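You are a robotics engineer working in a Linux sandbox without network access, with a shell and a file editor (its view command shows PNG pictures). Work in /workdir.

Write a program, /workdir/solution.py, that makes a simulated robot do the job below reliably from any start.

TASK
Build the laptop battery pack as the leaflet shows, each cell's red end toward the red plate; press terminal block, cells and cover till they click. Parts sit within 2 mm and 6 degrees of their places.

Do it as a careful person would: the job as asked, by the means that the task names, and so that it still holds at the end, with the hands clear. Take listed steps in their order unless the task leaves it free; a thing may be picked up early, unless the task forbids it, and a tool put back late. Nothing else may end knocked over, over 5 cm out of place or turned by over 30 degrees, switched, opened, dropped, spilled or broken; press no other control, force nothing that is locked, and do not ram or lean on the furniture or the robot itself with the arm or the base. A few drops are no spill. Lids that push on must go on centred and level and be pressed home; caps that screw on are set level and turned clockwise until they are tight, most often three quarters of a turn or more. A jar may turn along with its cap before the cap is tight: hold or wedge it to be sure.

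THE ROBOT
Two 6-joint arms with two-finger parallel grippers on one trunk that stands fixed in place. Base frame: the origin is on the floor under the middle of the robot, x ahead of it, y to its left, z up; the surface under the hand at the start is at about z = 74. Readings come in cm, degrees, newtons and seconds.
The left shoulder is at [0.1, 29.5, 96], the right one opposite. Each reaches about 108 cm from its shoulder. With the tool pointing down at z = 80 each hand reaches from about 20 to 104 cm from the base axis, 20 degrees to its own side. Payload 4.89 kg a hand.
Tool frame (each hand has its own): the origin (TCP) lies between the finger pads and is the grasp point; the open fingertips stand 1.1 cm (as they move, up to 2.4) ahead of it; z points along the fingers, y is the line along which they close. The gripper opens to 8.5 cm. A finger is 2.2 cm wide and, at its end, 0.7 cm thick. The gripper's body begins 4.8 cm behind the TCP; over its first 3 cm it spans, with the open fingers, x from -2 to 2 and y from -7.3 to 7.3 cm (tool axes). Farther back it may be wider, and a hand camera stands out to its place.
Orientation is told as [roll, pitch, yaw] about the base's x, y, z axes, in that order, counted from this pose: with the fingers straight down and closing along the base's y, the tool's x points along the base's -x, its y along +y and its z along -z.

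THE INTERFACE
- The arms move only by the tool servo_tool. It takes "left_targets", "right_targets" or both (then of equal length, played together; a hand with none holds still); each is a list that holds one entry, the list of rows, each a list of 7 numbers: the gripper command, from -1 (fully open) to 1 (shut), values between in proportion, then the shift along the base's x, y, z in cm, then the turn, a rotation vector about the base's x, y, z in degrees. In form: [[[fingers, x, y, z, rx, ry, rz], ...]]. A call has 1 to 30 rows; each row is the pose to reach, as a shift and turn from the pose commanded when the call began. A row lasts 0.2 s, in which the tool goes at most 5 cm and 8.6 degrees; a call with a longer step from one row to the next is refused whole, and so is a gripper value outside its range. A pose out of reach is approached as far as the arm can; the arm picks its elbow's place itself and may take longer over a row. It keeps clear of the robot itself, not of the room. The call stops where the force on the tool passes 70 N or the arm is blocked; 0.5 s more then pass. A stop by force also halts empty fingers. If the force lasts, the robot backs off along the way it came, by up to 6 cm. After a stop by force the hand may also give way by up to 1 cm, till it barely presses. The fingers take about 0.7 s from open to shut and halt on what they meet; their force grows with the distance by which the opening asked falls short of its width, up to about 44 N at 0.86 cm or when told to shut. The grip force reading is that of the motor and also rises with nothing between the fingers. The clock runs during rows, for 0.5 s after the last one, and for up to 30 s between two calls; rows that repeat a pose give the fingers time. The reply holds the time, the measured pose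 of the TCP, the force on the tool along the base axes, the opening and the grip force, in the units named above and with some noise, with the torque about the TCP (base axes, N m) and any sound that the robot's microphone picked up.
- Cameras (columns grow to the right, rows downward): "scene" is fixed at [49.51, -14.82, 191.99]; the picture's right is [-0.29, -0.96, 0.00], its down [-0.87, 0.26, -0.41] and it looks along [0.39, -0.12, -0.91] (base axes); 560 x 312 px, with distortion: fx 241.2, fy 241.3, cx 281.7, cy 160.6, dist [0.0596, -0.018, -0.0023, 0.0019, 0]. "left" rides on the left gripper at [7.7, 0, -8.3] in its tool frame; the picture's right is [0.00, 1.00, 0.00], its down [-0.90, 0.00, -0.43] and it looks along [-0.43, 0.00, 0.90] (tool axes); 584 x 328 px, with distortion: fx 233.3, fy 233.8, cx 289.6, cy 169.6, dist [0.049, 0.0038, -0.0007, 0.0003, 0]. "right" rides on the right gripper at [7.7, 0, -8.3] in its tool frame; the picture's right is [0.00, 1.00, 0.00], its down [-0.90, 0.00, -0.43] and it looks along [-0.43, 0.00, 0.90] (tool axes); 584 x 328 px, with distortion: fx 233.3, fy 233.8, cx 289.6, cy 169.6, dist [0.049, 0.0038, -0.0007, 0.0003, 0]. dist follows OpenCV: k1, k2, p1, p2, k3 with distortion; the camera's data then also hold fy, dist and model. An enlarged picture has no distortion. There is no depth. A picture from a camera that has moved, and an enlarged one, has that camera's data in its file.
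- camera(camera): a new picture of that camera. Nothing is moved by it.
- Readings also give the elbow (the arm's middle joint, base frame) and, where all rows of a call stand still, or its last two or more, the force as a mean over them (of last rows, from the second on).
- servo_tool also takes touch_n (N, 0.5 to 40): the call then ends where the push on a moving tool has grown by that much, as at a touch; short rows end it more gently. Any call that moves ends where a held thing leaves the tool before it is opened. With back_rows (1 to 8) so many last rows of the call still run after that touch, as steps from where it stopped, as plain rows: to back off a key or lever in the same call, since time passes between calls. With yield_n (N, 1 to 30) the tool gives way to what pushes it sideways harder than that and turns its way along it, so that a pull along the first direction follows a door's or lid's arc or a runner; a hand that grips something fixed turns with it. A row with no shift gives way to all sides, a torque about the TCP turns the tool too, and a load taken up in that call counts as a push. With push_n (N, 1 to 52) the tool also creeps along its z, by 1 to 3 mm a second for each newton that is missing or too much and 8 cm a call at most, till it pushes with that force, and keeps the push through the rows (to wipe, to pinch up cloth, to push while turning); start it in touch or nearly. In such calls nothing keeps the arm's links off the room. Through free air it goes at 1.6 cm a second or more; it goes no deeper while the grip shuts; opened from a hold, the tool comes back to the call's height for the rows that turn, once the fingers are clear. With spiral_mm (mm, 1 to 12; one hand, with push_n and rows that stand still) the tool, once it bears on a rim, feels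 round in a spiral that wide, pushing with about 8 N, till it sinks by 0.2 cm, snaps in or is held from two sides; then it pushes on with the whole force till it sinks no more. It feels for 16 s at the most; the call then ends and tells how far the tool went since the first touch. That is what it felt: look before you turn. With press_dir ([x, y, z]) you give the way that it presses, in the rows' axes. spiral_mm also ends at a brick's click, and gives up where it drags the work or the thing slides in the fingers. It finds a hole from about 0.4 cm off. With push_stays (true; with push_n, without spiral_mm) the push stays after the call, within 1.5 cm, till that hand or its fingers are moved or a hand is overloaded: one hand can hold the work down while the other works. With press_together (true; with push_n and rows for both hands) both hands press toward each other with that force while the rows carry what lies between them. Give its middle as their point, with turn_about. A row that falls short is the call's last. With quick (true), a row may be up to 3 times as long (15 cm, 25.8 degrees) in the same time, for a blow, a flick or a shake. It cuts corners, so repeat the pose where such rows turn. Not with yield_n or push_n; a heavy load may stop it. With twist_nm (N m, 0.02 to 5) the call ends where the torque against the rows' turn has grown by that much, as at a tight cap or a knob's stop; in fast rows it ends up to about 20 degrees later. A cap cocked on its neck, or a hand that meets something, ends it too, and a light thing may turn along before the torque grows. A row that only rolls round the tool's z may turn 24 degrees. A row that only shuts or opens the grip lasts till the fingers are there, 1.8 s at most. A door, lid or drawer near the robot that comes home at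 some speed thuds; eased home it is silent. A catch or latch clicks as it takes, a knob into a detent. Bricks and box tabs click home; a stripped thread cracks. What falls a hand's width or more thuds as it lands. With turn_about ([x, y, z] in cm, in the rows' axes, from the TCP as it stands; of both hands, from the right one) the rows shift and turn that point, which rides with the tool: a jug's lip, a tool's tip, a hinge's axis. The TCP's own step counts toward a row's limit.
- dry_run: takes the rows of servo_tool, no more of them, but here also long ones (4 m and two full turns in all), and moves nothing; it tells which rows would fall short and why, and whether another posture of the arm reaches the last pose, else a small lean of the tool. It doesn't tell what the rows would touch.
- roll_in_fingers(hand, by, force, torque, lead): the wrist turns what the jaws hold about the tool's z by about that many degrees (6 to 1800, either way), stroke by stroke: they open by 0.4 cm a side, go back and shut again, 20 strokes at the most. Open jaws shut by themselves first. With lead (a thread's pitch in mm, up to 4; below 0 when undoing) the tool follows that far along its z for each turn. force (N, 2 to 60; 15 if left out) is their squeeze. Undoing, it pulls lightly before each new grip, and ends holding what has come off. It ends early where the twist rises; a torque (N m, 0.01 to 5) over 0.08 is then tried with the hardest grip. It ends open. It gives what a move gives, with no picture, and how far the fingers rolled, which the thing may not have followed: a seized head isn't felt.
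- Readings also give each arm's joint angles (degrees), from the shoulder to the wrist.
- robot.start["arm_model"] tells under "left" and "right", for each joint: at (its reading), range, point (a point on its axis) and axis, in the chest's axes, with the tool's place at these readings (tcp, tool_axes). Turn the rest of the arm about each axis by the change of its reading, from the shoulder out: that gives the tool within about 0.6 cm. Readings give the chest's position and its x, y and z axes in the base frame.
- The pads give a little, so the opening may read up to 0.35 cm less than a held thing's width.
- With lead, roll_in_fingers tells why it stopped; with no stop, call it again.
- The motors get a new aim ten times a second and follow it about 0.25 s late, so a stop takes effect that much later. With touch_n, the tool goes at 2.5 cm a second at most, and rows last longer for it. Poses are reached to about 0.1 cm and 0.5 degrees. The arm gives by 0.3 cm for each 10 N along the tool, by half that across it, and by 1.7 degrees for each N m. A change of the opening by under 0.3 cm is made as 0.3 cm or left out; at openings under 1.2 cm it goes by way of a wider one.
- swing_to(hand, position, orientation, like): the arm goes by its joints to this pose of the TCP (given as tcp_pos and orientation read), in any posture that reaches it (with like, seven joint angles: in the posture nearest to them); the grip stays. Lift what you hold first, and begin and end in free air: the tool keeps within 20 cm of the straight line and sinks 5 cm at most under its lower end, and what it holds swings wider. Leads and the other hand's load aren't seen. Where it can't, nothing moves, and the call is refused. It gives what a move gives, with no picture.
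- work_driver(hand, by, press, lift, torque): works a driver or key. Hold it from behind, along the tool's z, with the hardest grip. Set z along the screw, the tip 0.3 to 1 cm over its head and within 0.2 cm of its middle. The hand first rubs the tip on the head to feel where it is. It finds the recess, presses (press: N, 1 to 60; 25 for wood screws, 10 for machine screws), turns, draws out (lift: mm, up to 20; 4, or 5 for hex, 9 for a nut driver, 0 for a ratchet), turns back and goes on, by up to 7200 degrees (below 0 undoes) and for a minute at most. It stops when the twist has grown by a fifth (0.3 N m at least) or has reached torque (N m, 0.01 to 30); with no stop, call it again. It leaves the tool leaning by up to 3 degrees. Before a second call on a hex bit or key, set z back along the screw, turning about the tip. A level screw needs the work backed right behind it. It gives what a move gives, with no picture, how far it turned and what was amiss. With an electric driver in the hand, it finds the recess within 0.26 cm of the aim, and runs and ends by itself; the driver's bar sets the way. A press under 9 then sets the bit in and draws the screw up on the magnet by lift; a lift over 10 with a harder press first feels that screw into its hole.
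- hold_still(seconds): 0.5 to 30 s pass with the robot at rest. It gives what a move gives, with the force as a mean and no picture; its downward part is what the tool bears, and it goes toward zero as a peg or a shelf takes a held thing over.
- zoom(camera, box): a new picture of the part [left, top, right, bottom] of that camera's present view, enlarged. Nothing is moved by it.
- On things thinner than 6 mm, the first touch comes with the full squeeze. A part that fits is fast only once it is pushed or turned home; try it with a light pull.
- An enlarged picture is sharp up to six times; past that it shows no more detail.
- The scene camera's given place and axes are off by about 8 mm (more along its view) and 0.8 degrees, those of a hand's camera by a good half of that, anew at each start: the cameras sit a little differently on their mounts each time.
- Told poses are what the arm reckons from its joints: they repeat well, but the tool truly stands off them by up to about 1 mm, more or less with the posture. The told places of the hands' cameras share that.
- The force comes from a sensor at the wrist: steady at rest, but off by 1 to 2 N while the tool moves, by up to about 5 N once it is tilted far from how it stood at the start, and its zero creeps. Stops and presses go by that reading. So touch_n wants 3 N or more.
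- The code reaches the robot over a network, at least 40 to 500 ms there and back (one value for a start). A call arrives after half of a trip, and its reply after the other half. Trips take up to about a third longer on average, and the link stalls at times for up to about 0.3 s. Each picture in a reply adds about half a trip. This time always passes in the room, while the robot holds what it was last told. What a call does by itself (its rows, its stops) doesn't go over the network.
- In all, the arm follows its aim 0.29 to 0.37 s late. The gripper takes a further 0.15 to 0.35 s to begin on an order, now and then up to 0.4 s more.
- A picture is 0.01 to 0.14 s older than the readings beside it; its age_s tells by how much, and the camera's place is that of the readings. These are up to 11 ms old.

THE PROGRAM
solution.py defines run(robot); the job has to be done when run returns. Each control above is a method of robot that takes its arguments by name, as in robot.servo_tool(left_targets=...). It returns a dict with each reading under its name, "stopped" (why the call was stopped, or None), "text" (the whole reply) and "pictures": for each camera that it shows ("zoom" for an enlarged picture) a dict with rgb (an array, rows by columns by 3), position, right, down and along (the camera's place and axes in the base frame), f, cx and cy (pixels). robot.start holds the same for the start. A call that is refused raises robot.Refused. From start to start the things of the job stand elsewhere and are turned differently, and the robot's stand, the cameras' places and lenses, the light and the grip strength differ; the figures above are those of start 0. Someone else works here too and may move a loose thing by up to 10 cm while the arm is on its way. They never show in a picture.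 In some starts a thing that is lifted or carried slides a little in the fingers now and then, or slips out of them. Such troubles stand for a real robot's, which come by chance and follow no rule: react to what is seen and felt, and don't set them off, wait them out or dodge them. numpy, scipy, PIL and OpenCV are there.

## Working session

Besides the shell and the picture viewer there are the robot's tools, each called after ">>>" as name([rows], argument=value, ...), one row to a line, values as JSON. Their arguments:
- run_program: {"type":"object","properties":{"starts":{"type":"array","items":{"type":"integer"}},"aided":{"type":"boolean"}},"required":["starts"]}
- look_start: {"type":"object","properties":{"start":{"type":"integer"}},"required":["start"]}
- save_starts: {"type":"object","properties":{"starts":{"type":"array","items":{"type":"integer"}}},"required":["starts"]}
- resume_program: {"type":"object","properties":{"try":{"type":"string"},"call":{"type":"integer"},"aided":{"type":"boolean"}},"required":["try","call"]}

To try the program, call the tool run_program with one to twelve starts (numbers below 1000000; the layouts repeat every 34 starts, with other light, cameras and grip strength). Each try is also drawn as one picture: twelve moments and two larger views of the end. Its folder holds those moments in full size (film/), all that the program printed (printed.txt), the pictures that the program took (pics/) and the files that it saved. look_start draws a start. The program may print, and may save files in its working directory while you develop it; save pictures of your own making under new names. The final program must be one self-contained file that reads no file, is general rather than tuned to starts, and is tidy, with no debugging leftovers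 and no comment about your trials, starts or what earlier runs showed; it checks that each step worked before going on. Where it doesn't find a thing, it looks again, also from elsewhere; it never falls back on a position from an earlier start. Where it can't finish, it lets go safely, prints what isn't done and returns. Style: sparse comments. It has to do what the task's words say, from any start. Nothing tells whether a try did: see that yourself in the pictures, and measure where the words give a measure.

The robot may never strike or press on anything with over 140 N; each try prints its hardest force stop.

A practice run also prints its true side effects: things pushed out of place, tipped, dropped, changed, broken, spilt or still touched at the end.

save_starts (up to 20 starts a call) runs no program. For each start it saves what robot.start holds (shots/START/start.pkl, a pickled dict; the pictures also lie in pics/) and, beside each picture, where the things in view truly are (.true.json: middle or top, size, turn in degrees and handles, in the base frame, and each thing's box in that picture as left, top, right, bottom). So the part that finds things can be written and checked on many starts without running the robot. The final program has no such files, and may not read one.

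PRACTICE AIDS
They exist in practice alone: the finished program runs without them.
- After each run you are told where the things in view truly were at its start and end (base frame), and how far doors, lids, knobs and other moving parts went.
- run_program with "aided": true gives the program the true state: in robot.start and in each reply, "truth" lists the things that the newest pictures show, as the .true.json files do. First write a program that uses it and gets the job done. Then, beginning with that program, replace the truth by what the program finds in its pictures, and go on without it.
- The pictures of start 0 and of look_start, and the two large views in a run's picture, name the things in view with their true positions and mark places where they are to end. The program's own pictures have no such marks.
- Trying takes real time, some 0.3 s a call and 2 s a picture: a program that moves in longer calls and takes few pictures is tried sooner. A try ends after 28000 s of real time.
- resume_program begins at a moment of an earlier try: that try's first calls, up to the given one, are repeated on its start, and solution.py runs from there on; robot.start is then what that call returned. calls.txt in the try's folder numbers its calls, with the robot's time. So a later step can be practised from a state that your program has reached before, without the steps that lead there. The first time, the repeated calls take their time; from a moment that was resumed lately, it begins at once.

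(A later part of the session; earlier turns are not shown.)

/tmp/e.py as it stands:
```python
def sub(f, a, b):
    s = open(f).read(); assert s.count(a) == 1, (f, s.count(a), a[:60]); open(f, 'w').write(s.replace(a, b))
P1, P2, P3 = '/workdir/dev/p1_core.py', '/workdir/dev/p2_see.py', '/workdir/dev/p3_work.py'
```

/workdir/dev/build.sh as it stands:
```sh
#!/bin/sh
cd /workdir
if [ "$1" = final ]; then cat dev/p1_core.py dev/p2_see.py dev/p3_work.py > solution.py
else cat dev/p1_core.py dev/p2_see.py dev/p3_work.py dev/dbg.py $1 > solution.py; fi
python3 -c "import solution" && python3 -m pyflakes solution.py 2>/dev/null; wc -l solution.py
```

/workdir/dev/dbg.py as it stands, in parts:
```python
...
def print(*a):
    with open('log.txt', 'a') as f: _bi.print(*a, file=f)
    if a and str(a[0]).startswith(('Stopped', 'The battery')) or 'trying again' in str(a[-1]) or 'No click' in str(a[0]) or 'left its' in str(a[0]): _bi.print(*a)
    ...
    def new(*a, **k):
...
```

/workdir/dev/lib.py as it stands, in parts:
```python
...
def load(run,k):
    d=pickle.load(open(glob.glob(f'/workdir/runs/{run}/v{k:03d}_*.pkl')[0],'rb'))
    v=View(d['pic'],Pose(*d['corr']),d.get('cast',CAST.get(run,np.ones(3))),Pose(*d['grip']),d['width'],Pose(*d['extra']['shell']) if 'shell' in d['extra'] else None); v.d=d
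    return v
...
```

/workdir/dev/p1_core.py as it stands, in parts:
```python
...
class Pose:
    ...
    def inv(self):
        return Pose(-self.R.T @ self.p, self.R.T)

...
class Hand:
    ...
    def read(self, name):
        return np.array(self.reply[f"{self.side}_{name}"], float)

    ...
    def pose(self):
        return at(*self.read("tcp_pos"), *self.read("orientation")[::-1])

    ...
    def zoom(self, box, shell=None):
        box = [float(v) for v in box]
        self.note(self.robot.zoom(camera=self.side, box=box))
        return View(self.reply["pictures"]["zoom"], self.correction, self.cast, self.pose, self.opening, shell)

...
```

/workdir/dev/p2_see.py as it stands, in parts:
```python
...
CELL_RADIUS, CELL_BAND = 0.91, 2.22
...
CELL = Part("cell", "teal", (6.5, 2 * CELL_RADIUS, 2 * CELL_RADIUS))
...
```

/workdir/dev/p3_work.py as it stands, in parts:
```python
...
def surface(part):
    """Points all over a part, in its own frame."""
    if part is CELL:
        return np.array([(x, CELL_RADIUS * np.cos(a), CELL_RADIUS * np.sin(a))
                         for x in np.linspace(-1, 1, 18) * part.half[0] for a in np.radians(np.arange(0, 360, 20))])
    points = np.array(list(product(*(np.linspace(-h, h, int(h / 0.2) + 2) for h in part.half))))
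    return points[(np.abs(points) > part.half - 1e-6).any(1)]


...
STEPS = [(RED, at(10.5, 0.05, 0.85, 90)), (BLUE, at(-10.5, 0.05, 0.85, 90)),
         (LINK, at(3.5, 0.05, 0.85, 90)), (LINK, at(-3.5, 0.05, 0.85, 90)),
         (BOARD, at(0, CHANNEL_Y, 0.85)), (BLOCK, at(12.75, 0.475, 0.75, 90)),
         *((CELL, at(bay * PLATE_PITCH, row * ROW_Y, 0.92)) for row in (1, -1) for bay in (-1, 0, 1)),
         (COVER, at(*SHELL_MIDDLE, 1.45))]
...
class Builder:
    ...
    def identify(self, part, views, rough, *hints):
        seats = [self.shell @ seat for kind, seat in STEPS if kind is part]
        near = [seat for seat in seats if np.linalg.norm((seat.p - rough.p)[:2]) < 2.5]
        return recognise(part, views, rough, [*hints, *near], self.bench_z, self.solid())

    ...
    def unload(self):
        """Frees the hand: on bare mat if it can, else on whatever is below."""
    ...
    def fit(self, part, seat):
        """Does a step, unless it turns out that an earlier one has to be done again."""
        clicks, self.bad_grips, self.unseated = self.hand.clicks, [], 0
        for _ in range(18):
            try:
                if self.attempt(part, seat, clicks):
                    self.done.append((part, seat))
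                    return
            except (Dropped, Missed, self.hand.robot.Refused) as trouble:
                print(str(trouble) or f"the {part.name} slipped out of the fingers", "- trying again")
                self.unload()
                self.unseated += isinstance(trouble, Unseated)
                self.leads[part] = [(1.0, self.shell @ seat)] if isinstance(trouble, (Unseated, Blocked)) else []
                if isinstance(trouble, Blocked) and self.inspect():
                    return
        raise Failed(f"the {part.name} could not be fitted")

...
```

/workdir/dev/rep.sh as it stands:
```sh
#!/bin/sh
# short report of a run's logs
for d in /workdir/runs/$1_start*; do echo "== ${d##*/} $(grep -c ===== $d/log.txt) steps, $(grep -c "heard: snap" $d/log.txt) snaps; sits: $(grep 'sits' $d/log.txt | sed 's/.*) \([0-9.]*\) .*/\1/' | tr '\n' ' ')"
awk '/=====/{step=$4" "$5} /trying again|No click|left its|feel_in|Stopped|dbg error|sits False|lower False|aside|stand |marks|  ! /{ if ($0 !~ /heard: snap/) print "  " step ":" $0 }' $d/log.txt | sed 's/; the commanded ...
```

```bash
cd /workdir; ls runs | head -12 | tr '\n' ' '; ls runs/001_start0/pics runs/002_start0/pics 2>/dev/null | grep png | tr '\n' ' ' | cut -c1-900; ls *.md dev/*.md 2>/dev/null; ls dev
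```

```text
002_start0 003_start5 004_start5 005_start0 005_start1 005_start12 005_start13 005_start16 005_start17 005_start19 005_start2 005_start3 000_left.png 000_right.png 000_scene.png 001_zoom.png 002_zoom.png 003_zoom.png 004_zoom.png 005_zoom.png 006_zoom.png 007_zoom.png 008_zoom.png 009_zoom.png 010_zoom.png 
ba0.py
ba1.py
base.py
build.sh
col.py
dbg.py
exp1.py
exp2.py
exp3.py
lib.py
mk_resume.py
o2.py
ortho.py
p1_core.py
p1_old.py
p2_old.py
p2_see.py
p2_see.v1.py
p3_old.py
p3_work.py
rep.sh
show.py
smoke.py
t_cal.py
t_cal2.py
t_hand.py
t_plan.py
t_rec.py
t_spot.py
t_x.py
x_block.py
x_cover.py
x_drop.py
x_lid.py
x_probe.py
x_rand.py
x_resume.py
x_slide.py
```

```bash
cd /workdir; python3 - <<'EOF'
from PIL import Image
import glob
fs=sorted(glob.glob('runs/002_start0/pics/*zoom.png'))
W,H=292,164
m=Image.new('RGB',(W*4,H*3))
for i,f in enumerate(fs[:12]): m.paste(Image.open(f).resize((W,H)),(i%4*W,i//4*H))
m.save('/tmp/m.png')
EOF
```

```text
(no output)
```

View /tmp/m.png

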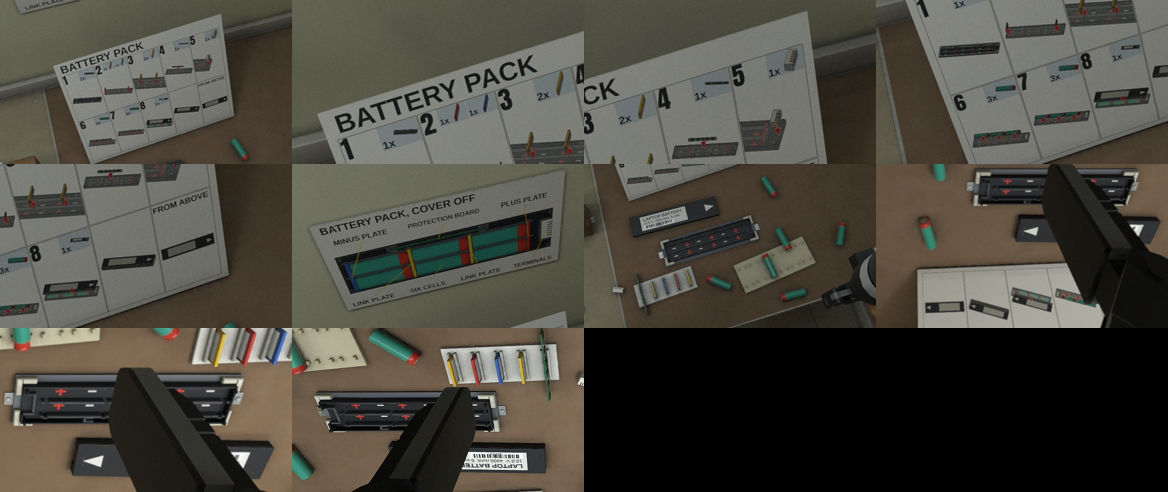

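```bash
cd /workdir/dev; ./build.sh dev/x_rand.py
```

```text
1683 solution.py
```

>>> run_program(starts=[34,39,40,45,50,51,53,44], aided=true)

```text
start 34: the program ran to its end; ended at 1317 s after 800 calls; force stops 0; side effects: none; picture: runs/030_start34/film.png
truly, at the start (base frame, cm): blue minus plate middle [73.9, -8.3, 75.4], turned -87.0 degrees; yellow link plate middle [74.2, -14.7, 75.4], turned -87.0 degrees; yellow link plate middle [73.8, -5.1, 75.4], turned -87.0 degrees; red plus plate middle [74.1, -11.5, 75.4], turned -87.0 degrees; protection board middle [73.7, -1.9, 75.3], turned 3.0 degrees; white terminal block middle [76.5, 3.9, 74.7], turned -22.0 degrees; lithium cell middle [62.2, -39.7, 74.9], turned 87.0 degrees; lithium cell middle [70.8, -22.1, 74.9], turned 50.0 degrees; lithium cell middle [71.0, -36.4, 75.4], turned 6.0 degrees; lithium cell middle [92.5, -44.0, 74.9], turned -167.0 degrees; lithium cell middle [73.6, -58.1, 74.9], turned -32.0 degrees; lithium cell middle [76.7, -42.4, 75.3], turned -173.0 degrees; battery pack cover middle [92.0, -15.5, 74.6], turned -92.0 degrees; wireless card middle [48.0, -73.0, 90.1], turned -83.0 degrees; slotted parts stand middle [73.9, -8.3, 74.5], turned -87.0 degrees; cell cradle middle [71.2, -38.0, 74.5], turned -84.0 degrees
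truly, at the end (base frame, cm): blue minus plate middle [82.2, -11.5, 75.5], turned -90.0 degrees; yellow link plate middle [82.1, -25.5, 75.5], turned -90.0 degrees; yellow link plate middle [82.1, -18.5, 75.5], turned -90.0 degrees; red plus plate middle [82.1, -32.5, 75.5], turned -90.0 degrees; protection board middle [84.7, -22.0, 75.5], turned 90.0 degrees; white terminal block middle [82.6, -34.8, 75.4], turned -90.0 degrees; lithium cell middle [83.2, -22.0, 75.6], turned -90.0 degrees; lithium cell middle [83.2, -29.0, 75.6], turned -90.0 degrees; lithium cell middle [81.0, -29.0, 75.6], turned -90.0 degrees; battery pack cover middle [82.6, -23.0, 76.1], turned -90.0 degrees; battery pack shell middle [82.6, -23.0, 75.2], turned -90.0 degrees; slotted parts stand middle [73.9, -8.3, 74.5], turned -87.0 degrees; battery leaflet middle [111.2, -24.5, 87.3], turned -86.0 degrees; cell cradle middle [71.2, -38.0, 74.5], turned -84.0 degrees
the cell slipped out of the fingers - trying again
the cell slipped out of the fingers - trying again
the cell did not go in - trying again
the cell did not go in - trying again
the cell slipped out of the fingers - trying again
The battery pack is built.

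start 39: the program ran to its end; ended at 1782 s after 918 calls; force stops 0; side effects: none; picture: runs/030_start39/film.png
truly, at the start (base frame, cm): blue minus plate middle [56.5, -17.6, 75.4], turned -105.0 degrees; yellow link plate middle [54.8, -23.8, 75.4], turned -105.0 degrees; yellow link plate middle [57.3, -14.5, 75.4], turned -105.0 degrees; red plus plate middle [55.6, -20.7, 75.4], turned -105.0 degrees; protection board middle [58.2, -11.4, 75.3], turned -15.0 degrees; white terminal block middle [84.9, -37.6, 74.7], turned -158.0 degrees; lithium cell middle [56.6, -31.3, 74.9], turned -116.0 degrees; lithium cell middle [47.3, -30.5, 74.9], turned -144.0 degrees; lithium cell middle [48.0, -41.9, 74.9], turned -102.0 degrees; lithium cell middle [67.2, -57.2, 74.9], turned -9.0 degrees; lithium cell middle [77.0, -48.1, 74.9], turned 61.0 degrees; lithium cell middle [61.5, -66.0, 74.9], turned -55.0 degrees; battery pack cover middle [75.0, -16.4, 74.6], turned -92.0 degrees; cell cradle middle [55.0, -46.0, 74.5], turned -90.0 degrees; slotted parts stand middle [56.5, -17.6, 74.5], turned -105.0 degrees; wireless card middle [33.0, -83.0, 90.1], turned -83.0 degrees
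truly, at the end (base frame, cm): blue minus plate middle [67.2, -21.5, 75.5], turned -90.0 degrees; yellow link plate middle [67.2, -35.5, 75.5], turned -90.0 degrees; yellow link plate middle [67.1, -28.5, 75.5], turned -90.0 degrees; red plus plate middle [67.1, -42.5, 75.5], turned -89.0 degrees; protection board middle [69.8, -32.0, 75.5], turned -90.0 degrees; white terminal block middle [67.6, -44.8, 75.4], turned -90.0 degrees; lithium cell middle [68.2, -39.0, 75.6], turned -90.0 degrees; lithium cell middle [68.2, -25.0, 75.6], turned -90.0 degrees; lithium cell middle [66.0, -39.0, 75.6], turned -90.0 degrees; battery pack cover middle [67.6, -33.0, 76.1], turned -90.0 degrees; battery pack shell middle [67.6, -33.0, 75.2], turned -90.0 degrees; cell cradle middle [55.0, -46.0, 74.5], turned -90.0 degrees; slotted parts stand middle [56.4, -17.8, 74.5], turned -105.0 degrees; battery leaflet middle [98.7, -31.8, 87.3], turned -90.0 degrees
the plus plate slipped out of the fingers - trying again
the link plate slipped out of the fingers - trying again
the protection board slipped out of the fingers - trying again
the protection board was not gripped - trying again
the protection board was not gripped - trying again
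the protection board was not gripped - trying again
the protection board was not gripped - trying again
the terminal block slipped out of the fingers - trying again
the terminal block slipped out of the fingers - trying again
the cell slipped out of the fingers - trying again
the cell slipped out of the fingers - trying again
the cell did not go in - trying again
the cell slipped out of the fingers - trying again
the cell slipped out of the fingers - trying again
The battery pack is built.

start 40: the program ran to its end; ended at 1119 s after 569 calls; force stops 0; side effects: none; picture: runs/030_start40/film.png
truly, at the start (base frame, cm): blue minus plate middle [63.1, -12.9, 75.4], turned -78.0 degrees; yellow link plate middle [64.5, -19.2, 75.4], turned -78.0 degrees; yellow link plate middle [62.5, -9.8, 75.4], turned -78.0 degrees; red plus plate middle [63.8, -16.1, 75.4], turned -78.0 degrees; protection board middle [61.8, -6.7, 75.3], turned 12.0 degrees; white terminal block middle [62.5, -54.8, 74.7], turned 14.0 degrees; lithium cell middle [80.7, -50.8, 74.9], turned -133.0 degrees; lithium cell middle [52.2, -22.8, 74.9], turned 63.0 degrees; lithium cell middle [62.5, -28.2, 75.2], turned -116.0 degrees; lithium cell middle [61.8, -37.3, 75.4], turned 98.0 degrees; lithium cell middle [72.5, -61.7, 74.9], turned -39.0 degrees; lithium cell middle [53.8, -56.1, 74.9], turned 21.0 degrees; battery pack cover middle [83.7, -20.3, 74.6], turned -81.0 degrees; slotted parts stand middle [63.1, -12.9, 74.5], turned -78.0 degrees; cell cradle middle [60.8, -40.7, 74.5], turned -89.0 degrees; wireless card middle [38.0, -78.0, 90.1], turned -83.0 degrees
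truly, at the end (base frame, cm): blue minus plate middle [72.2, -16.4, 75.5], turned -90.0 degrees; yellow link plate middle [72.1, -30.4, 75.5], turned -90.0 degrees; yellow link plate middle [72.2, -23.4, 75.5], turned -90.0 degrees; red plus plate middle [72.2, -37.5, 75.5], turned -89.0 degrees; protection board middle [74.7, -27.0, 75.5], turned 90.0 degrees; lithium cell middle [71.0, -33.9, 75.6], turned -90.0 degrees; lithium cell middle [73.2, -19.9, 75.6], turned -90.0 degrees; lithium cell middle [73.2, -33.9, 75.6], turned -90.0 degrees; lithium cell middle [73.2, -26.9, 75.6], turned -90.0 degrees; battery pack cover middle [72.6, -27.9, 76.1], turned -90.0 degrees; battery pack shell middle [72.6, -27.9, 75.2], turned -90.0 degrees; cell cradle middle [60.9, -40.7, 74.5], turned -89.0 degrees; slotted parts stand middle [63.1, -13.2, 74.5], turned -78.0 degrees; battery leaflet middle [103.3, -35.2, 87.3], turned -85.0 degrees
the minus plate slipped out of the fingers - trying again
the minus plate was not gripped - trying again
the link plate slipped out of the fingers - trying again
the terminal block slipped out of the fingers - trying again
the cell slipped out of the fingers - trying again
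the cell slipped out of the fingers - trying again
the cell slipped out of the fingers - trying again
the cell slipped out of the fingers - trying again
The battery pack is built.

start 45: the program ran to its end; ended at 1071 s after 539 calls; force stops 0; side effects: none; picture: runs/030_start45/film.png
truly, at the start (base frame, cm): blue minus plate middle [63.0, -12.4, 75.4], turned -95.0 degrees; yellow link plate middle [62.5, -18.8, 75.4], turned -95.0 degrees; yellow link plate middle [63.3, -9.2, 75.4], turned -95.0 degrees; red plus plate middle [62.7, -15.6, 75.4], turned -95.0 degrees; protection board middle [63.5, -6.0, 75.3], turned -5.0 degrees; white terminal block middle [61.3, -46.4, 74.7], turned -178.0 degrees; lithium cell middle [68.0, -30.9, 75.4], turned 0.0 degrees; lithium cell middle [83.7, -50.9, 74.9], turned 36.0 degrees; lithium cell middle [59.9, -59.1, 74.9], turned -78.0 degrees; lithium cell middle [61.2, -24.3, 74.9], turned -157.0 degrees; lithium cell middle [69.5, -55.4, 74.9], turned -60.0 degrees; lithium cell middle [60.2, -31.4, 74.9], turned -101.0 degrees; battery pack cover middle [89.9, -18.9, 74.6], turned -106.0 degrees; wireless card middle [43.0, -78.0, 90.1], turned -83.0 degrees; wireless card middle [38.0, -78.0, 90.1], turned -90.0 degrees; cell cradle middle [67.9, -39.3, 74.5], turned -90.0 degrees
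truly, at the end (base frame, cm): blue minus plate middle [77.1, -16.5, 75.5], turned -90.0 degrees; yellow link plate middle [77.1, -30.5, 75.5], turned -90.0 degrees; yellow link plate middle [77.2, -23.5, 75.5], turned -90.0 degrees; red plus plate middle [77.2, -37.5, 75.5], turned -90.0 degrees; protection board middle [79.7, -27.0, 75.5], turned -90.0 degrees; lithium cell middle [76.0, -20.0, 75.6], turned -90.0 degrees; lithium cell middle [76.0, -34.0, 75.6], turned -90.0 degrees; lithium cell middle [78.2, -34.0, 75.6], turned -90.0 degrees; lithium cell middle [78.2, -27.0, 75.6], turned -90.0 degrees; battery pack cover middle [77.6, -28.0, 76.1], turned -90.0 degrees; battery pack shell middle [77.6, -28.0, 75.2], turned -90.0 degrees; cell cradle middle [67.9, -39.3, 74.5], turned -90.0 degrees; slotted parts stand middle [63.0, -12.4, 74.5], turned -95.0 degrees; battery leaflet middle [110.2, -33.9, 87.3], turned -90.0 degrees
the protection board slipped out of the fingers - trying again
the protection board slipped out of the fingers - trying again
the protection board slipped out of the fingers - trying again
the terminal block slipped out of the fingers - trying again
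the cell slipped out of the fingers - trying again
the cell slipped out of the fingers - trying again
the cover slipped out of the fingers - trying again
The battery pack is built.

start 50: the program ran to its end; ended at 831 s after 460 calls; force stops 0; side effects: none; picture: runs/030_start50/film.png
truly, at the start (base frame, cm): blue minus plate middle [72.3, -5.9, 75.4], turned -87.0 degrees; yellow link plate middle [72.7, -12.3, 75.4], turned -87.0 degrees; yellow link plate middle [72.1, -2.7, 75.4], turned -87.0 degrees; red plus plate middle [72.5, -9.1, 75.4], turned -87.0 degrees; protection board middle [72.0, 0.5, 75.3], turned 3.0 degrees; white terminal block middle [90.2, -27.2, 74.7], turned 177.0 degrees; lithium cell middle [68.6, -19.5, 74.9], turned 80.0 degrees; lithium cell middle [81.7, -45.0, 74.9], turned 89.0 degrees; lithium cell middle [94.3, -35.3, 74.9], turned 161.0 degrees; lithium cell middle [61.0, -33.5, 74.9], turned 80.0 degrees; lithium cell middle [73.3, -19.9, 74.9], turned -99.0 degrees; lithium cell middle [78.6, -55.1, 74.9], turned -25.0 degrees; battery pack cover middle [95.0, -11.3, 74.6], turned -74.0 degrees; laptop drive middle [32.0, -60.0, 90.3], turned -83.0 degrees; wireless card middle [48.0, -73.0, 90.1], turned -83.0 degrees; wireless card middle [43.0, -73.0, 90.1], turned -90.0 degrees
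truly, at the end (base frame, cm): blue minus plate middle [82.2, -11.5, 75.5], turned -91.0 degrees; yellow link plate middle [82.2, -25.5, 75.5], turned -90.0 degrees; yellow link plate middle [82.2, -18.6, 75.5], turned -90.0 degrees; red plus plate middle [82.2, -32.6, 75.5], turned -90.0 degrees; protection board middle [84.8, -22.1, 75.5], turned 90.0 degrees; white terminal block middle [82.6, -34.8, 75.4], turned -90.0 degrees; lithium cell middle [83.2, -22.0, 75.6], turned -90.0 degrees; lithium cell middle [81.0, -22.0, 75.6], turned -90.0 degrees; lithium cell middle [81.0, -29.0, 75.6], turned -90.0 degrees; lithium cell middle [83.2, -15.0, 75.6], turned -90.0 degrees; lithium cell middle [83.2, -29.0, 75.6], turned -90.0 degrees; battery pack cover middle [82.6, -23.0, 76.1], turned -90.0 degrees; battery pack shell middle [82.6, -23.0, 75.2], turned -90.0 degrees; cell cradle middle [70.0, -36.0, 74.5], turned -90.0 degrees; slotted parts stand middle [72.3, -5.9, 74.5], turned -87.0 degrees; battery leaflet middle [114.5, -23.0, 87.3], turned -86.0 degrees
the link plate slipped out of the fingers - trying again
the cell slipped out of the fingers - trying again
the cell slipped out of the fingers - trying again
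the cell slipped out of the fingers - trying again
The battery pack is built.

start 51: the program ran to its end; ended at 1076 s after 453 calls; force stops 0; side effects: none; picture: runs/030_start51/film.png
truly, at the start (base frame, cm): blue minus plate middle [55.5, -18.5, 75.4], turned -97.0 degrees; yellow link plate middle [54.6, -24.9, 75.4], turned -97.0 degrees; yellow link plate middle [55.9, -15.3, 75.4], turned -97.0 degrees; red plus plate middle [55.0, -21.7, 75.4], turned -97.0 degrees; protection board middle [56.3, -12.2, 75.3], turned -7.0 degrees; white terminal block middle [60.8, -32.0, 74.7], turned 66.0 degrees; lithium cell middle [48.1, -36.1, 74.9], turned -117.0 degrees; lithium cell middle [54.5, -33.3, 75.2], turned -64.0 degrees; lithium cell middle [54.6, -42.1, 75.4], turned 110.0 degrees; lithium cell middle [47.6, -49.6, 74.9], turned -151.0 degrees; lithium cell middle [50.6, -61.8, 74.9], turned 21.0 degrees; lithium cell middle [66.4, -54.5, 74.9], turned -56.0 degrees; battery pack cover middle [77.0, -43.1, 74.6], turned -95.0 degrees; slotted parts stand middle [55.5, -18.5, 74.5], turned -97.0 degrees; cell cradle middle [55.0, -46.0, 74.5], turned -90.0 degrees; laptop drive middle [17.0, -70.0, 90.3], turned -83.0 degrees
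truly, at the end (base frame, cm): blue minus plate middle [67.2, -21.5, 75.5], turned -90.0 degrees; yellow link plate middle [67.2, -35.5, 75.5], turned -89.0 degrees; yellow link plate middle [67.2, -28.5, 75.5], turned -90.0 degrees; red plus plate middle [67.2, -42.5, 75.5], turned -89.0 degrees; protection board middle [69.7, -32.0, 75.5], turned -90.0 degrees; white terminal block middle [67.6, -44.8, 75.4], turned -89.0 degrees; lithium cell middle [68.2, -32.0, 75.6], turned -90.0 degrees; lithium cell middle [66.0, -25.0, 75.6], turned -90.0 degrees; lithium cell middle [66.0, -32.0, 75.6], turned -90.0 degrees; lithium cell middle [68.2, -25.0, 75.6], turned -90.0 degrees; lithium cell middle [66.0, -39.0, 75.6], turned -90.0 degrees; battery pack cover middle [67.6, -33.0, 76.1], turned -90.0 degrees; battery pack shell middle [67.6, -33.0, 75.2], turned -90.0 degrees; battery leaflet middle [95.7, -33.9, 87.3], turned -99.0 degrees; cell cradle middle [55.0, -46.0, 74.5], turned -90.0 degrees; slotted parts stand middle [55.5, -18.5, 74.5], turned -97.0 degrees
the link plate slipped out of the fingers - trying again
the terminal block slipped out of the fingers - trying again
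the cell slipped out of the fingers - trying again
the cell slipped out of the fingers - trying again
the cell slipped out of the fingers - trying again
the cell slipped out of the fingers - trying again
the cell slipped out of the fingers - trying again
The battery pack is built.

start 53: the program ran to its end; ended at 1048 s after 473 calls; force stops 0; side effects: none; picture: runs/030_start53/film.png
truly, at the start (base frame, cm): blue minus plate middle [72.1, -7.3, 75.4], turned -102.0 degrees; yellow link plate middle [70.8, -13.6, 75.4], turned -102.0 degrees; yellow link plate middle [72.8, -4.2, 75.4], turned -102.0 degrees; red plus plate middle [71.5, -10.5, 75.4], turned -102.0 degrees; protection board middle [73.4, -1.1, 75.3], turned -12.0 degrees; white terminal block middle [64.9, -21.0, 74.7], turned -18.0 degrees; lithium cell middle [74.1, -57.6, 74.9], turned 12.0 degrees; lithium cell middle [77.0, -34.5, 74.9], turned -63.0 degrees; lithium cell middle [91.1, -42.1, 74.9], turned 163.0 degrees; lithium cell middle [62.0, -31.1, 74.9], turned -102.0 degrees; lithium cell middle [83.4, -55.0, 74.9], turned 154.0 degrees; lithium cell middle [61.3, -41.5, 74.9], turned -123.0 degrees; battery pack cover middle [94.4, -15.1, 74.6], turned -87.0 degrees; wireless card middle [48.0, -73.0, 90.1], turned -83.0 degrees; wireless card middle [43.0, -73.0, 90.1], turned -90.0 degrees; slotted parts stand middle [72.1, -7.3, 74.5], turned -102.0 degrees
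truly, at the end (base frame, cm): blue minus plate middle [82.1, -11.4, 75.5], turned -92.0 degrees; yellow link plate middle [82.1, -25.5, 75.5], turned -90.0 degrees; yellow link plate middle [82.2, -18.4, 75.5], turned -90.0 degrees; red plus plate middle [82.2, -32.4, 75.5], turned -90.0 degrees; protection board middle [84.8, -21.9, 75.5], turned 90.0 degrees; white terminal block middle [82.6, -34.7, 75.4], turned -90.0 degrees; lithium cell middle [83.2, -29.0, 75.6], turned -90.0 degrees; lithium cell middle [81.0, -29.0, 75.6], turned -90.0 degrees; lithium cell middle [83.2, -15.0, 75.6], turned -90.0 degrees; lithium cell middle [83.2, -22.0, 75.6], turned -90.0 degrees; battery pack cover middle [82.6, -23.0, 76.1], turned -90.0 degrees; battery pack shell middle [82.6, -23.0, 75.2], turned -90.0 degrees; battery leaflet middle [109.9, -24.0, 87.3], turned -88.0 degrees; cell cradle middle [70.0, -36.0, 74.5], turned -90.0 degrees; slotted parts stand middle [72.1, -7.3, 74.5], turned -102.0 degrees
the link plate slipped out of the fingers - trying again
the protection board slipped out of the fingers - trying again
the terminal block slipped out of the fingers - trying again
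the cell slipped out of the fingers - trying again
the cell slipped out of the fingers - trying again
the cell slipped out of the fingers - trying again
The battery pack is built.

start 44: the program ran to its end; ended at 1216 s after 544 calls; force stops 0; side effects: none; picture: runs/030_start44/film.png
truly, at the start (base frame, cm): blue minus plate middle [53.2, -15.9, 75.4], turned -86.0 degrees; yellow link plate middle [53.6, -22.3, 75.4], turned -86.0 degrees; yellow link plate middle [53.0, -12.7, 75.4], turned -86.0 degrees; red plus plate middle [53.4, -19.1, 75.4], turned -86.0 degrees; protection board middle [52.8, -9.5, 75.3], turned 4.0 degrees; white terminal block middle [71.6, -50.9, 74.7], turned 138.0 degrees; lithium cell middle [53.6, -63.9, 74.9], turned 118.0 degrees; lithium cell middle [46.4, -22.1, 74.9], turned -94.0 degrees; lithium cell middle [68.9, -58.3, 74.9], turned 45.0 degrees; lithium cell middle [51.9, -39.9, 75.2], turned -176.0 degrees; lithium cell middle [51.0, -31.0, 74.9], turned -35.0 degrees; lithium cell middle [49.7, -55.1, 74.9], turned 114.0 degrees; battery pack cover middle [78.5, -33.9, 74.6], turned -87.0 degrees; laptop drive middle [17.0, -70.0, 90.3], turned -83.0 degrees; wireless card middle [33.0, -83.0, 90.1], turned -83.0 degrees; wireless card middle [28.0, -83.0, 90.1], turned -90.0 degrees
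truly, at the end (base frame, cm): blue minus plate middle [67.2, -21.5, 75.5], turned -90.0 degrees; yellow link plate middle [67.1, -35.5, 75.5], turned -89.0 degrees; yellow link plate middle [67.1, -28.5, 75.5], turned -90.0 degrees; red plus plate middle [67.1, -42.5, 75.5], turned 91.0 degrees; protection board middle [69.7, -32.0, 75.5], turned 90.0 degrees; white terminal block middle [67.6, -44.7, 75.4], turned -92.0 degrees; lithium cell middle [68.2, -25.0, 75.6], turned -90.0 degrees; lithium cell middle [66.0, -39.0, 75.6], turned -90.0 degrees; lithium cell middle [68.2, -39.0, 75.6], turned -90.0 degrees; lithium cell middle [68.2, -32.0, 75.6], turned -90.0 degrees; battery pack cover middle [67.6, -33.0, 76.1], turned -90.0 degrees; battery pack shell middle [67.6, -33.0, 75.2], turned -90.0 degrees; cell cradle middle [58.1, -45.8, 74.5], turned -92.0 degrees; battery leaflet middle [99.5, -31.7, 87.3], turned -93.0 degrees; slotted parts stand middle [53.2, -15.9, 74.5], turned -86.0 degrees
the plus plate slipped out of the fingers - trying again
the link plate slipped out of the fingers - trying again
the link plate slipped out of the fingers - trying again
the protection board slipped out of the fingers - trying again
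the terminal block slipped out of the fingers - trying again
the cell slipped out of the fingers - trying again
the cell slipped out of the fingers - trying again
the cell slipped out of the fingers - trying again
the cell slipped out of the fingers - trying again
the cell slipped out of the fingers - trying again
The battery pack is built.
```

```bash
cd /workdir; dev/rep.sh 030 120 | grep -v "FORCED\|slipped\|not gripped\|^ *:\|hold (\|left the tool" | awk '/^==/{print; n=0; next} n<10{print; n++}' | cut -c1-130
```

```text
== 030_start34 13 steps, 8 snaps; sits: 0.84 0.81 0.87 0.88 0.56 0.82 0.78 0.65 0.75 0.86 0.86 0.77 
 5 terminal:[313 v44] feel_in shift 1.2000000000000002 -0.05
 7 cell:[457 v58] feel_in shift 2.1 0.05
 9 cell:[674 v84] feel_in shift 2.1 None
 9 cell:[674 v84] lower False (0.23 -0.06 2.18 | 0.0 0.3 0.3) [ 0.2 0.2 -0.8]
 9 cell:[735 v85] feel_in shift 2.1 None
 9 cell:[735 v85] lower False (0.31 0.03 2.14 | 0.0 -0.2 -0.1) [-0.1 0.2 -0.1]
 9 cell:[799 v86] feel_in shift 2.1 None
 9 cell:[799 v86] lower False (0.25 0.03 2.14 | 0.0 -0.2 -0.2) [ 0.2 0.3 -0.5]
 9 cell:the cell did not go in - trying again
 9 cell:[810 v86] aside (-0.25 -7.00 0.28 | 0.0 0.0 0.0)
== 030_start39 13 steps, 8 snaps; sits: 0.89 0.82 0.87 0.81 0.58 1.00 0.80 0.84 0.87 0.72 0.86 
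 3 link:[313 v47] ! early touch 1.01 [-0.2 0.8 -0.6] [-0.01 0.04 0.01]
 3 link: ! [321] row 3 (right hand): it sank and bears again, or is held from two sides ['the right tool went since the 
 4 protection: ! force right [-0.6 -1.6 5.5] [ 0.19 0.03 -0.05] (55.30 -7.34 76.85 | -16.9 0.0 -11.3)
 4 protection: ! force right [-0.9 -0.2 5.6] [-0.13 0.1 -0.01] (61.85 -9.28 76.82 | -1.5 0.1 -12.2)
 4 protection:[564 v79] ! early touch 0.92 [ 0. 0.2 -1. ] [-0.01 0. 0.01]
 5 terminal:[1055 v173] aside (5.75 8.00 0.12 | -0.0 0.0 -0.0)
 9 cell:[1420 v214] feel_in shift 2.1 None
 9 cell:[1420 v214] lower False (-0.20 -0.01 2.10 | 0.2 0.2 0.0) [-0.2 0.4 -0.7]
 9 cell:[1472 v215] feel_in shift 2.1 None
 9 cell:[1472 v215] lower False (-0.30 -0.01 2.11 | -0.2 -0.2 0.0) [ 0.1 1. -1.1]
== 030_start40 13 steps, 8 snaps; sits: 0.81 0.76 0.83 0.73 0.98 0.72 0.70 0.72 0.86 0.77 0.72 
 5 terminal:[531 v68] feel_in shift 1.2000000000000002 0.05
 7 cell:[724 v88] feel_in shift 2.1 -0.05
 12 cover:[1084 v147] ! jiggle sank 0.26
== 030_start44 13 steps, 8 snaps; sits: 0.88 0.67 0.49 0.62 0.61 0.88 0.80 0.74 0.71 
 0 plus: ! force right [-1.1 -0.5 5.2] [ 0.01 0.03 -0.01] (58.24 -18.60 76.56 | 0.1 -0.3 3.6)
 9 cell:[960 v119] feel_in shift 2.1 -0.05
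 12 cover:[1179 v145] ! jiggle sank 0.15
== 030_start45 13 steps, 8 snaps; sits: 0.90 0.84 0.88 0.87 0.57 1.00 0.83 0.77 0.87 0.78 0.80 0.77 0.95 
 4 protection: ! force right [-0.5 -2.9 4.9] [-0.15 0.07 0.03] (82.65 -8.21 76.31 | 1.0 0.1 -18.4)
 5 terminal:[554 v71] aside (18.75 0.25 0.12 | 0.0 0.0 180.0)
 6 cell: marks 2 (-0.01 0.10 0.00 | 0.0 0.0 0.1) [array([0.91, 0.43, 0.6 ])]
== 030_start50 13 steps, 8 snaps; sits: 0.84 0.79 0.81 0.59 1.00 0.61 0.65 0.70 0.80 0.75 0.72 
 5 terminal:[317 v47] feel_in shift 1.2000000000000002 -0.05
 5 terminal:[329 v47] feel_in shift 0.65 0.05
 5 terminal:[330 v47] lower False (-0.06 -0.01 0.31 | 0.0 0.1 0.3) [1. 1.2 0.7]
 5 terminal:[352 v48] feel_in shift 0.65 0.05
 12 cover:[777 v104] ! jiggle sank 0.01
 12 cover:[784 v104] ! jiggle sank -0.02
 12 cover:[790 v104] ! jiggle sank 0.01
 12 cover:[797 v104] ! jiggle sank 0.01
== 030_start51 13 steps, 8 snaps; sits: 0.89 0.81 0.84 0.87 0.55 0.91 0.94 0.78 0.79 
== 030_start53 13 steps, 8 snaps; sits: 0.86 0.70 0.84 0.89 0.65 0.88 0.72 0.75 0.87 0.97 0.84 0.80 
```

```bash
cd /workdir; grep -A42 "===== 9" runs/030_start34/log.txt | grep -v "rec1\|route\|painted\|survey" | cut -c1-150 | head -34; echo; grep -A24 "===== 9" runs/030_start39/log.txt | grep -v "rec1\|route\|painted\|survey" | cut -c1-150|head -16;  grep -A14 "===== 12" runs/030_start50/log.txt | grep "lower\|press 25\|inhand" | cut -c1-150
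```

```text
[515 v63] ===== 9 cell
[520 v65]  rec2 (36.10 -8.42 0.21 | 0.0 0.2 58.4) 0.92 true-est [-0.03  0.04 -0.07] yaw -0.2 tilt 0
[520 v65]  hold (0.00 0.00 2.14 | 0.0 0.0 0.0) open 3.22 fit yaw -32
[529 v65]  taken 1.79
[535 v66]  inhand (0.01 0.02 0.01 | -0.0 0.0 0.2) true-est [ 0.05 -0.09 -0.03] yaw 0.1 tilt 1
[537 v66]  ! FORCED DROP at (-6.95 -1.09 5.35 | 0.0 -0.0 -0.2)
the cell slipped out of the fingers - trying again
[562 v72]  rec2 (-7.05 1.12 0.91 | 0.0 0.1 -0.5) 0.68 true-est [ 0.09 -0.12 -0.07] yaw -0.4 tilt 172
[572 v74]  rec2 (-0.09 1.09 0.91 | 0.0 -0.6 -0.3) 0.69 true-est [ 0.12 -0.08 -0.07] yaw 0.5 tilt 29
[594 v80]  rec2 (-7.02 1.12 0.95 | 0.0 0.0 -0.5) 0.68 true-est [ 0.06 -0.13 -0.11] yaw -0.4 tilt 172
[600 v82]  rec2 (20.47 -5.26 0.60 | 0.0 -6.3 -82.5) 0.99 true-est [ 0.08 -0.03 -0.07] yaw -0.4 tilt 9
[603 v83]  rec3 (20.47 -5.26 0.60 | -0.0 -6.5 -82.5) 1.00 true-est [ 0.08 -0.03 -0.07] yaw -0.3 tilt 9
[603 v83]  hold (-0.00 0.00 2.14 | 0.0 0.0 180.0) open 3.22 fit yaw 7
[611 v83]  taken 1.79
[617 v84]  inhand (-0.01 0.01 0.01 | -0.0 -0.0 -0.2) true-est [ 0.05 -0.1  -0.12] yaw 0.3 tilt 7
[674 v84]  feel_in shift 2.1 None
[674 v84]  lower False (0.23 -0.06 2.18 | 0.0 0.3 0.3) [ 0.2  0.2 -0.8]
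[675 v85]  inhand (-0.01 -0.01 0.01 | 0.0 -0.0 0.0) true-est [ 0.08 -0.1  -0.07] yaw -0.1 tilt 7
[735 v85]  feel_in shift 2.1 None
[735 v85]  lower False (0.31 0.03 2.14 | 0.0 -0.2 -0.1) [-0.1  0.2 -0.1]
[736 v86]  inhand (0.01 0.02 -0.01 | -0.0 0.0 -0.1) true-est [ 0.08 -0.03 -0.13] yaw 0.3 tilt 7
[799 v86]  feel_in shift 2.1 None
[799 v86]  lower False (0.25 0.03 2.14 | 0.0 -0.2 -0.2) [ 0.2  0.3 -0.5]
the cell did not go in - trying again
[810 v86]  aside (-0.25 -7.00 0.28 | 0.0 0.0 0.0)

[1294 v202] ===== 9 cell
[1302 v204]  rec2 (33.92 -5.40 0.25 | 0.0 0.6 34.6) 0.94 true-est [ 0.04 -0.17 -0.06] yaw 0.7 tilt 0
[1302 v204]  hold (-0.00 -0.00 2.14 | 0.0 0.0 0.0) open 3.22 fit yaw -56
[1309 v204]  taken 1.80
[1315 v205]  inhand (0.01 0.08 0.11 | -0.0 -0.1 0.3) true-est [ 0.07 -0.16  0.05] yaw -0.1 tilt 5
[1320 v205]  ! FORCED DROP at (-7.01 -1.15 4.73 | 0.0 -0.0 -0.3)
the cell slipped out of the fingers - trying again
[1344 v211]  rec2 (-6.98 1.10 0.92 | -0.0 -0.5 -0.4) 0.76 true-est [ 0.12 -0.14 -0.03] yaw 0.7 tilt 5
[1351 v213]  rec2 (25.17 0.29 0.27 | 0.0 0.6 80.9) 0.93 true-est [-0.08 -0.09 -0.08] yaw 0.4 tilt 0
[1351 v213]  hold (0.00 0.00 2.14 | 0.0 0.0 0.0) open 3.22 fit yaw -9
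[1359 v213]  taken 1.80
[1365 v214]  inhand (-0.01 0.06 -0.01 | 0.0 0.0 0.1) true-est [ 0.07 -0.06 -0.12] yaw 0.2 tilt 2
[1420 v214]  feel_in shift 2.1 None
[1420 v214]  lower False (-0.20 -0.01 2.10 | 0.2 0.2 0.0) [-0.2  0.4 -0.7]
[1421 v215]  inhand (-0.00 0.04 -0.00 | 0.0 -0.0 0.0) true-est [ 0.14 -0.18 -0.06] yaw 0.2 tilt 2
[1472 v215]  feel_in shift 2.1 None
[767 v104]  inhand (0.01 0.04 -0.01 | -0.0 -0.0 0.1) true-est [ 0.04 -0.04 -0.07] yaw -0.2 tilt 6
      press 25 z 3.49 [-3.   1.1 24.4] [ 0.05 -0.51 -0.01]
[799 v104]  lower True (-0.01 0.07 0.22 | 1.2 -0.2 -0.0) [-3.   1.1 24.4]
```

```bash
cd /workdir; grep -A110 "===== 9" runs/030_start34/log.txt | sed -n '32,110p' | grep "rec\|aside\|again\|hold\|=====\|survey\|press" | cut -c1-130 | head -24
```

```text
the cell did not go in - trying again
[810 v86]  aside (-0.25 -7.00 0.28 | 0.0 0.0 0.0)
[819 v88]  rec1 (-6.96 1.20 1.08 | 0.0 -1.8 0.5) 0.71 true-est [-0.11 -0.2  -0.24] yaw -1.3 tilt 172
[822 v89]  rec2 (-7.03 1.13 0.92 | 0.0 0.0 -0.4) 0.68 true-est [-0.03 -0.13 -0.08] yaw -0.4 tilt 172
[833 v93] survey cove:0.98,0.38 cell:1.33,0.77,0.71,0.68 plus: minu: link: prot: term:
[841 v94]  rec1 (-6.98 1.18 1.05 | 0.0 -1.4 0.3) 0.68 true-est [-0.09 -0.18 -0.21] yaw -1.2 tilt 172
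[844 v95]  rec2 (-7.03 1.12 0.92 | 0.0 -0.1 -0.5) 0.66 true-est [-0.03 -0.12 -0.08] yaw -0.4 tilt 172
[850 v96]  rec1 (-0.10 1.03 1.00 | -0.0 1.6 0.9) 0.68 true-est [ 0.04 -0.02 -0.16] yaw -0.7 tilt 29
[853 v97]  rec2 (-0.07 1.10 0.88 | 0.0 -0.6 -0.4) 0.68 true-est [ 0.   -0.09 -0.04] yaw 0.5 tilt 29
[864 v101] survey cove:0.97,0.40 cell:1.35,0.75,0.71,0.68 plus: minu: link: prot: term:
[873 v102]  rec1 (-0.26 -6.97 0.28 | -0.0 -0.4 0.4) 1.00 true-est [ 0.01 -0.13 -0.14] yaw -0.3 tilt 6
[880 v103]  rec2 (-0.28 -6.99 0.24 | 0.0 0.1 0.0) 0.96 true-est [ 0.03 -0.1  -0.1 ] yaw 0.1 tilt 6
[880 v103]  hold (0.00 0.00 2.14 | 0.0 0.0 0.0) open 3.22 fit yaw -90
the cell did not go in - trying again
[1083 v106]  aside (-0.25 -7.00 0.28 | 0.0 0.0 0.0)
[1092 v108]  rec1 (-6.97 1.21 1.09 | 0.0 -1.9 0.5) 0.73 true-est [-0.1  -0.21 -0.25] yaw -0.4 tilt 172
[1095 v109]  rec2 (-7.10 -1.05 0.83 | 0.0 -0.0 0.0) 0.70 true-est [0.04 0.05 0.01] yaw 0.1 tilt 6
      press 26 z 4.06 [-6.8 -1.9 25.4] [-0.07  0.26  0.01]
[1104 v109]  pressed -0.16
[1104 v109] ===== 10 cell
[1115 v113] survey cove:0.98,0.38 cell:0.75,0.71,0.68 plus: minu: link: prot: term:
[1121 v114]  rec1 (-0.14 1.02 1.07 | 0.0 0.8 0.5) 0.66 true-est [ 0.08 -0.01 -0.24] yaw -0.4 tilt 29
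[1124 v115]  rec2 (-0.09 1.10 0.91 | -0.0 -0.5 -0.3) 0.71 true-est [ 0.03 -0.09 -0.07] yaw 0.4 tilt 29
[1131 v116]  rec1 (-0.23 -6.92 0.28 | 0.0 -0.4 0.4) 1.00 true-est [-0.02 -0.07 -0.14] yaw -0.2 tilt 6
```

```bash
cd /workdir/dev; cat > /tmp/fix.py <<'EOF'
exec(open('/tmp/e.py').read())
sub(P3, '''    """Points all over a part, in its own frame."""
    if part is CELL:
        return np.array([(x, CELL_RADIUS * np.cos(a), CELL_RADIUS * np.sin(a))
                         for x in np.linspace(-1, 1, 18) * part.half[0] for a in np.radians(np.arange(0, 360, 20))])
''', '''    """Points all over a part and along a cell's axis, in its own frame."""
    if part is CELL:
        ring = [(0, 0)] + [(CELL_RADIUS * np.cos(a), CELL_RADIUS * np.sin(a)) for a in np.radians(np.arange(0, 360, 20))]
        return np.array([(x, y, z) for x in np.linspace(-1, 1, 18) * part.half[0] for y, z in ring])
''')
sub(P3, '''                self.unload()
                self.unseated += isinstance(trouble, Unseated)
                self.leads[part] = [(1.0, self.shell @ seat)] if isinstance(trouble, (Unseated, Blocked)) else []
''', '''                over_seat = np.linalg.norm((self.hand.pose.p - self.shell @ seat.p)[:2]) < 3
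                self.unload()
                self.unseated += isinstance(trouble, Unseated)
                self.leads[part] = [(1.0, self.shell @ seat)] if over_seat or isinstance(trouble, (Unseated, Blocked)) else []
''')
EOF
python3 /tmp/fix.py; cat > /tmp/t.py <<'EOF'
exec(open('/workdir/dev/lib.py').read())
for run,pairs in (('030_start34',((71,72),(73,74),(88,89),(94,95),(108,109),(114,115))),('030_start39',((210,211),))):
  for ks in pairs:
    views=[load(run,k) for k in ks]
    b=Builder.__new__(Builder); b.shell=Pose(*views[0].d['extra']['shell']); b.done=STEPS[:views[0].d['extra']['done']]; b.landed=[]
    rough=Pose(*views[1].d['extra']['rough'])
    s1,a=b.identify(CELL,views[:1],rough,rough); s2,c=b.identify(CELL,views,rough,s1)
    print(ks,b.shell.inv()@rough,'->',b.shell.inv()@s1,'%.2f'%a,b.shell.inv()@s2,'%.2f'%c)
EOF
python3 /tmp/t.py
```

```text
(71, 72) (-6.57 -1.07 0.28 | 0.0 0.0 0.0) -> (-7.10 -1.08 0.78 | 0.0 0.3 -0.2) 0.65 (-7.09 -1.04 0.84 | 0.0 -0.1 -0.0) 0.62
(73, 74) (-1.14 2.64 0.28 | 0.0 0.0 -160.0) -> (-1.72 0.31 2.92 | 0.0 -7.7 -165.2) 0.20 (-0.09 1.09 0.91 | 0.0 -0.6 -0.3) 0.08
(88, 89) (-7.00 -1.07 0.92 | 0.0 0.0 0.0) -> (-7.03 -0.97 1.00 | 0.0 -1.1 0.6) 0.66 (-7.07 -1.03 0.87 | -0.0 -0.3 0.0) 0.63
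(94, 95) (-6.57 -1.07 0.28 | 0.0 0.0 0.0) -> (-7.12 -1.09 0.79 | 0.0 0.4 -0.2) 0.68 (-7.08 -1.03 0.87 | -0.0 -0.1 -0.1) 0.64
(108, 109) (-7.00 -1.07 0.92 | 0.0 0.0 0.0) -> (-7.12 -1.07 0.79 | 0.0 0.3 -0.2) 0.70 (-7.10 -1.05 0.83 | 0.0 -0.0 0.0) 0.70
(114, 115) (-1.29 2.64 0.28 | 0.0 0.0 -160.0) -> (-1.78 0.07 3.39 | 0.0 -9.6 -163.5) 0.20 (-0.09 1.10 0.91 | -0.0 -0.5 -0.3) 0.12
(210, 211) (-6.57 -1.36 0.28 | 0.0 0.0 0.0) -> (-7.05 -1.09 0.76 | -0.0 0.1 -0.0) 0.87 (-7.00 -1.02 0.88 | -0.0 -0.5 0.3) 0.75
```

```bash
cd /workdir && ls dev runs | head -100 && cat dev/build.sh && wc -l dev/p*.py
```

```text
dev:
ba0.py
ba1.py
base.py
build.sh
col.py
dbg.py
exp1.py
exp2.py
exp3.py
lib.py
mk_resume.py
o2.py
ortho.py
p1_core.py
p1_old.py
p2_old.py
p2_see.py
p2_see.v1.py
p3_old.py
p3_work.py
rep.sh
show.py
smoke.py
t_cal.py
t_cal2.py
t_hand.py
t_plan.py
t_rec.py
t_spot.py
t_x.py
x_block.py
x_cover.py
x_drop.py
x_lid.py
x_probe.py
x_rand.py
x_resume.py
x_slide.py

runs:
002_start0
003_start5
004_start5
005_start0
005_start1
005_start12
005_start13
005_start16
005_start17
005_start19
005_start2
005_start3
005_start4
005_start5
005_start7
006_start5
007_start5
008_start0
008_start12
008_start16
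008_start3
009_start0
009_start1
009_start12
009_start13
009_start16
009_start2
009_start3
009_start5
010_start12
010_start5
011_start0
011_start1
011_start13
011_start16
011_start2
011_start3
011_start4
011_start6
011_start7
011_start8
012_start0
012_start13
012_start8
013_start0
013_start5
014_start13
014_start8
015_start1
015_start16
015_start19
015_start2
015_start3
015_start4
015_start7
016_start4
017_start4
018_start10
018_start16
#!/bin/sh
cd /workdir
if [ "$1" = final ]; then cat dev/p1_core.py dev/p2_see.py dev/p3_work.py > solution.py
else cat dev/p1_core.py dev/p2_see.py dev/p3_work.py dev/dbg.py $1 > solution.py; fi
python3 -c "import solution" && python3 -m pyflakes solution.py 2>/dev/null; wc -l solution.py
   483 dev/p1_core.py
   447 dev/p1_old.py
   313 dev/p2_old.py
   348 dev/p2_see.py
   277 dev/p2_see.v1.py
   435 dev/p3_old.py
   721 dev/p3_work.py
  3024 total
```

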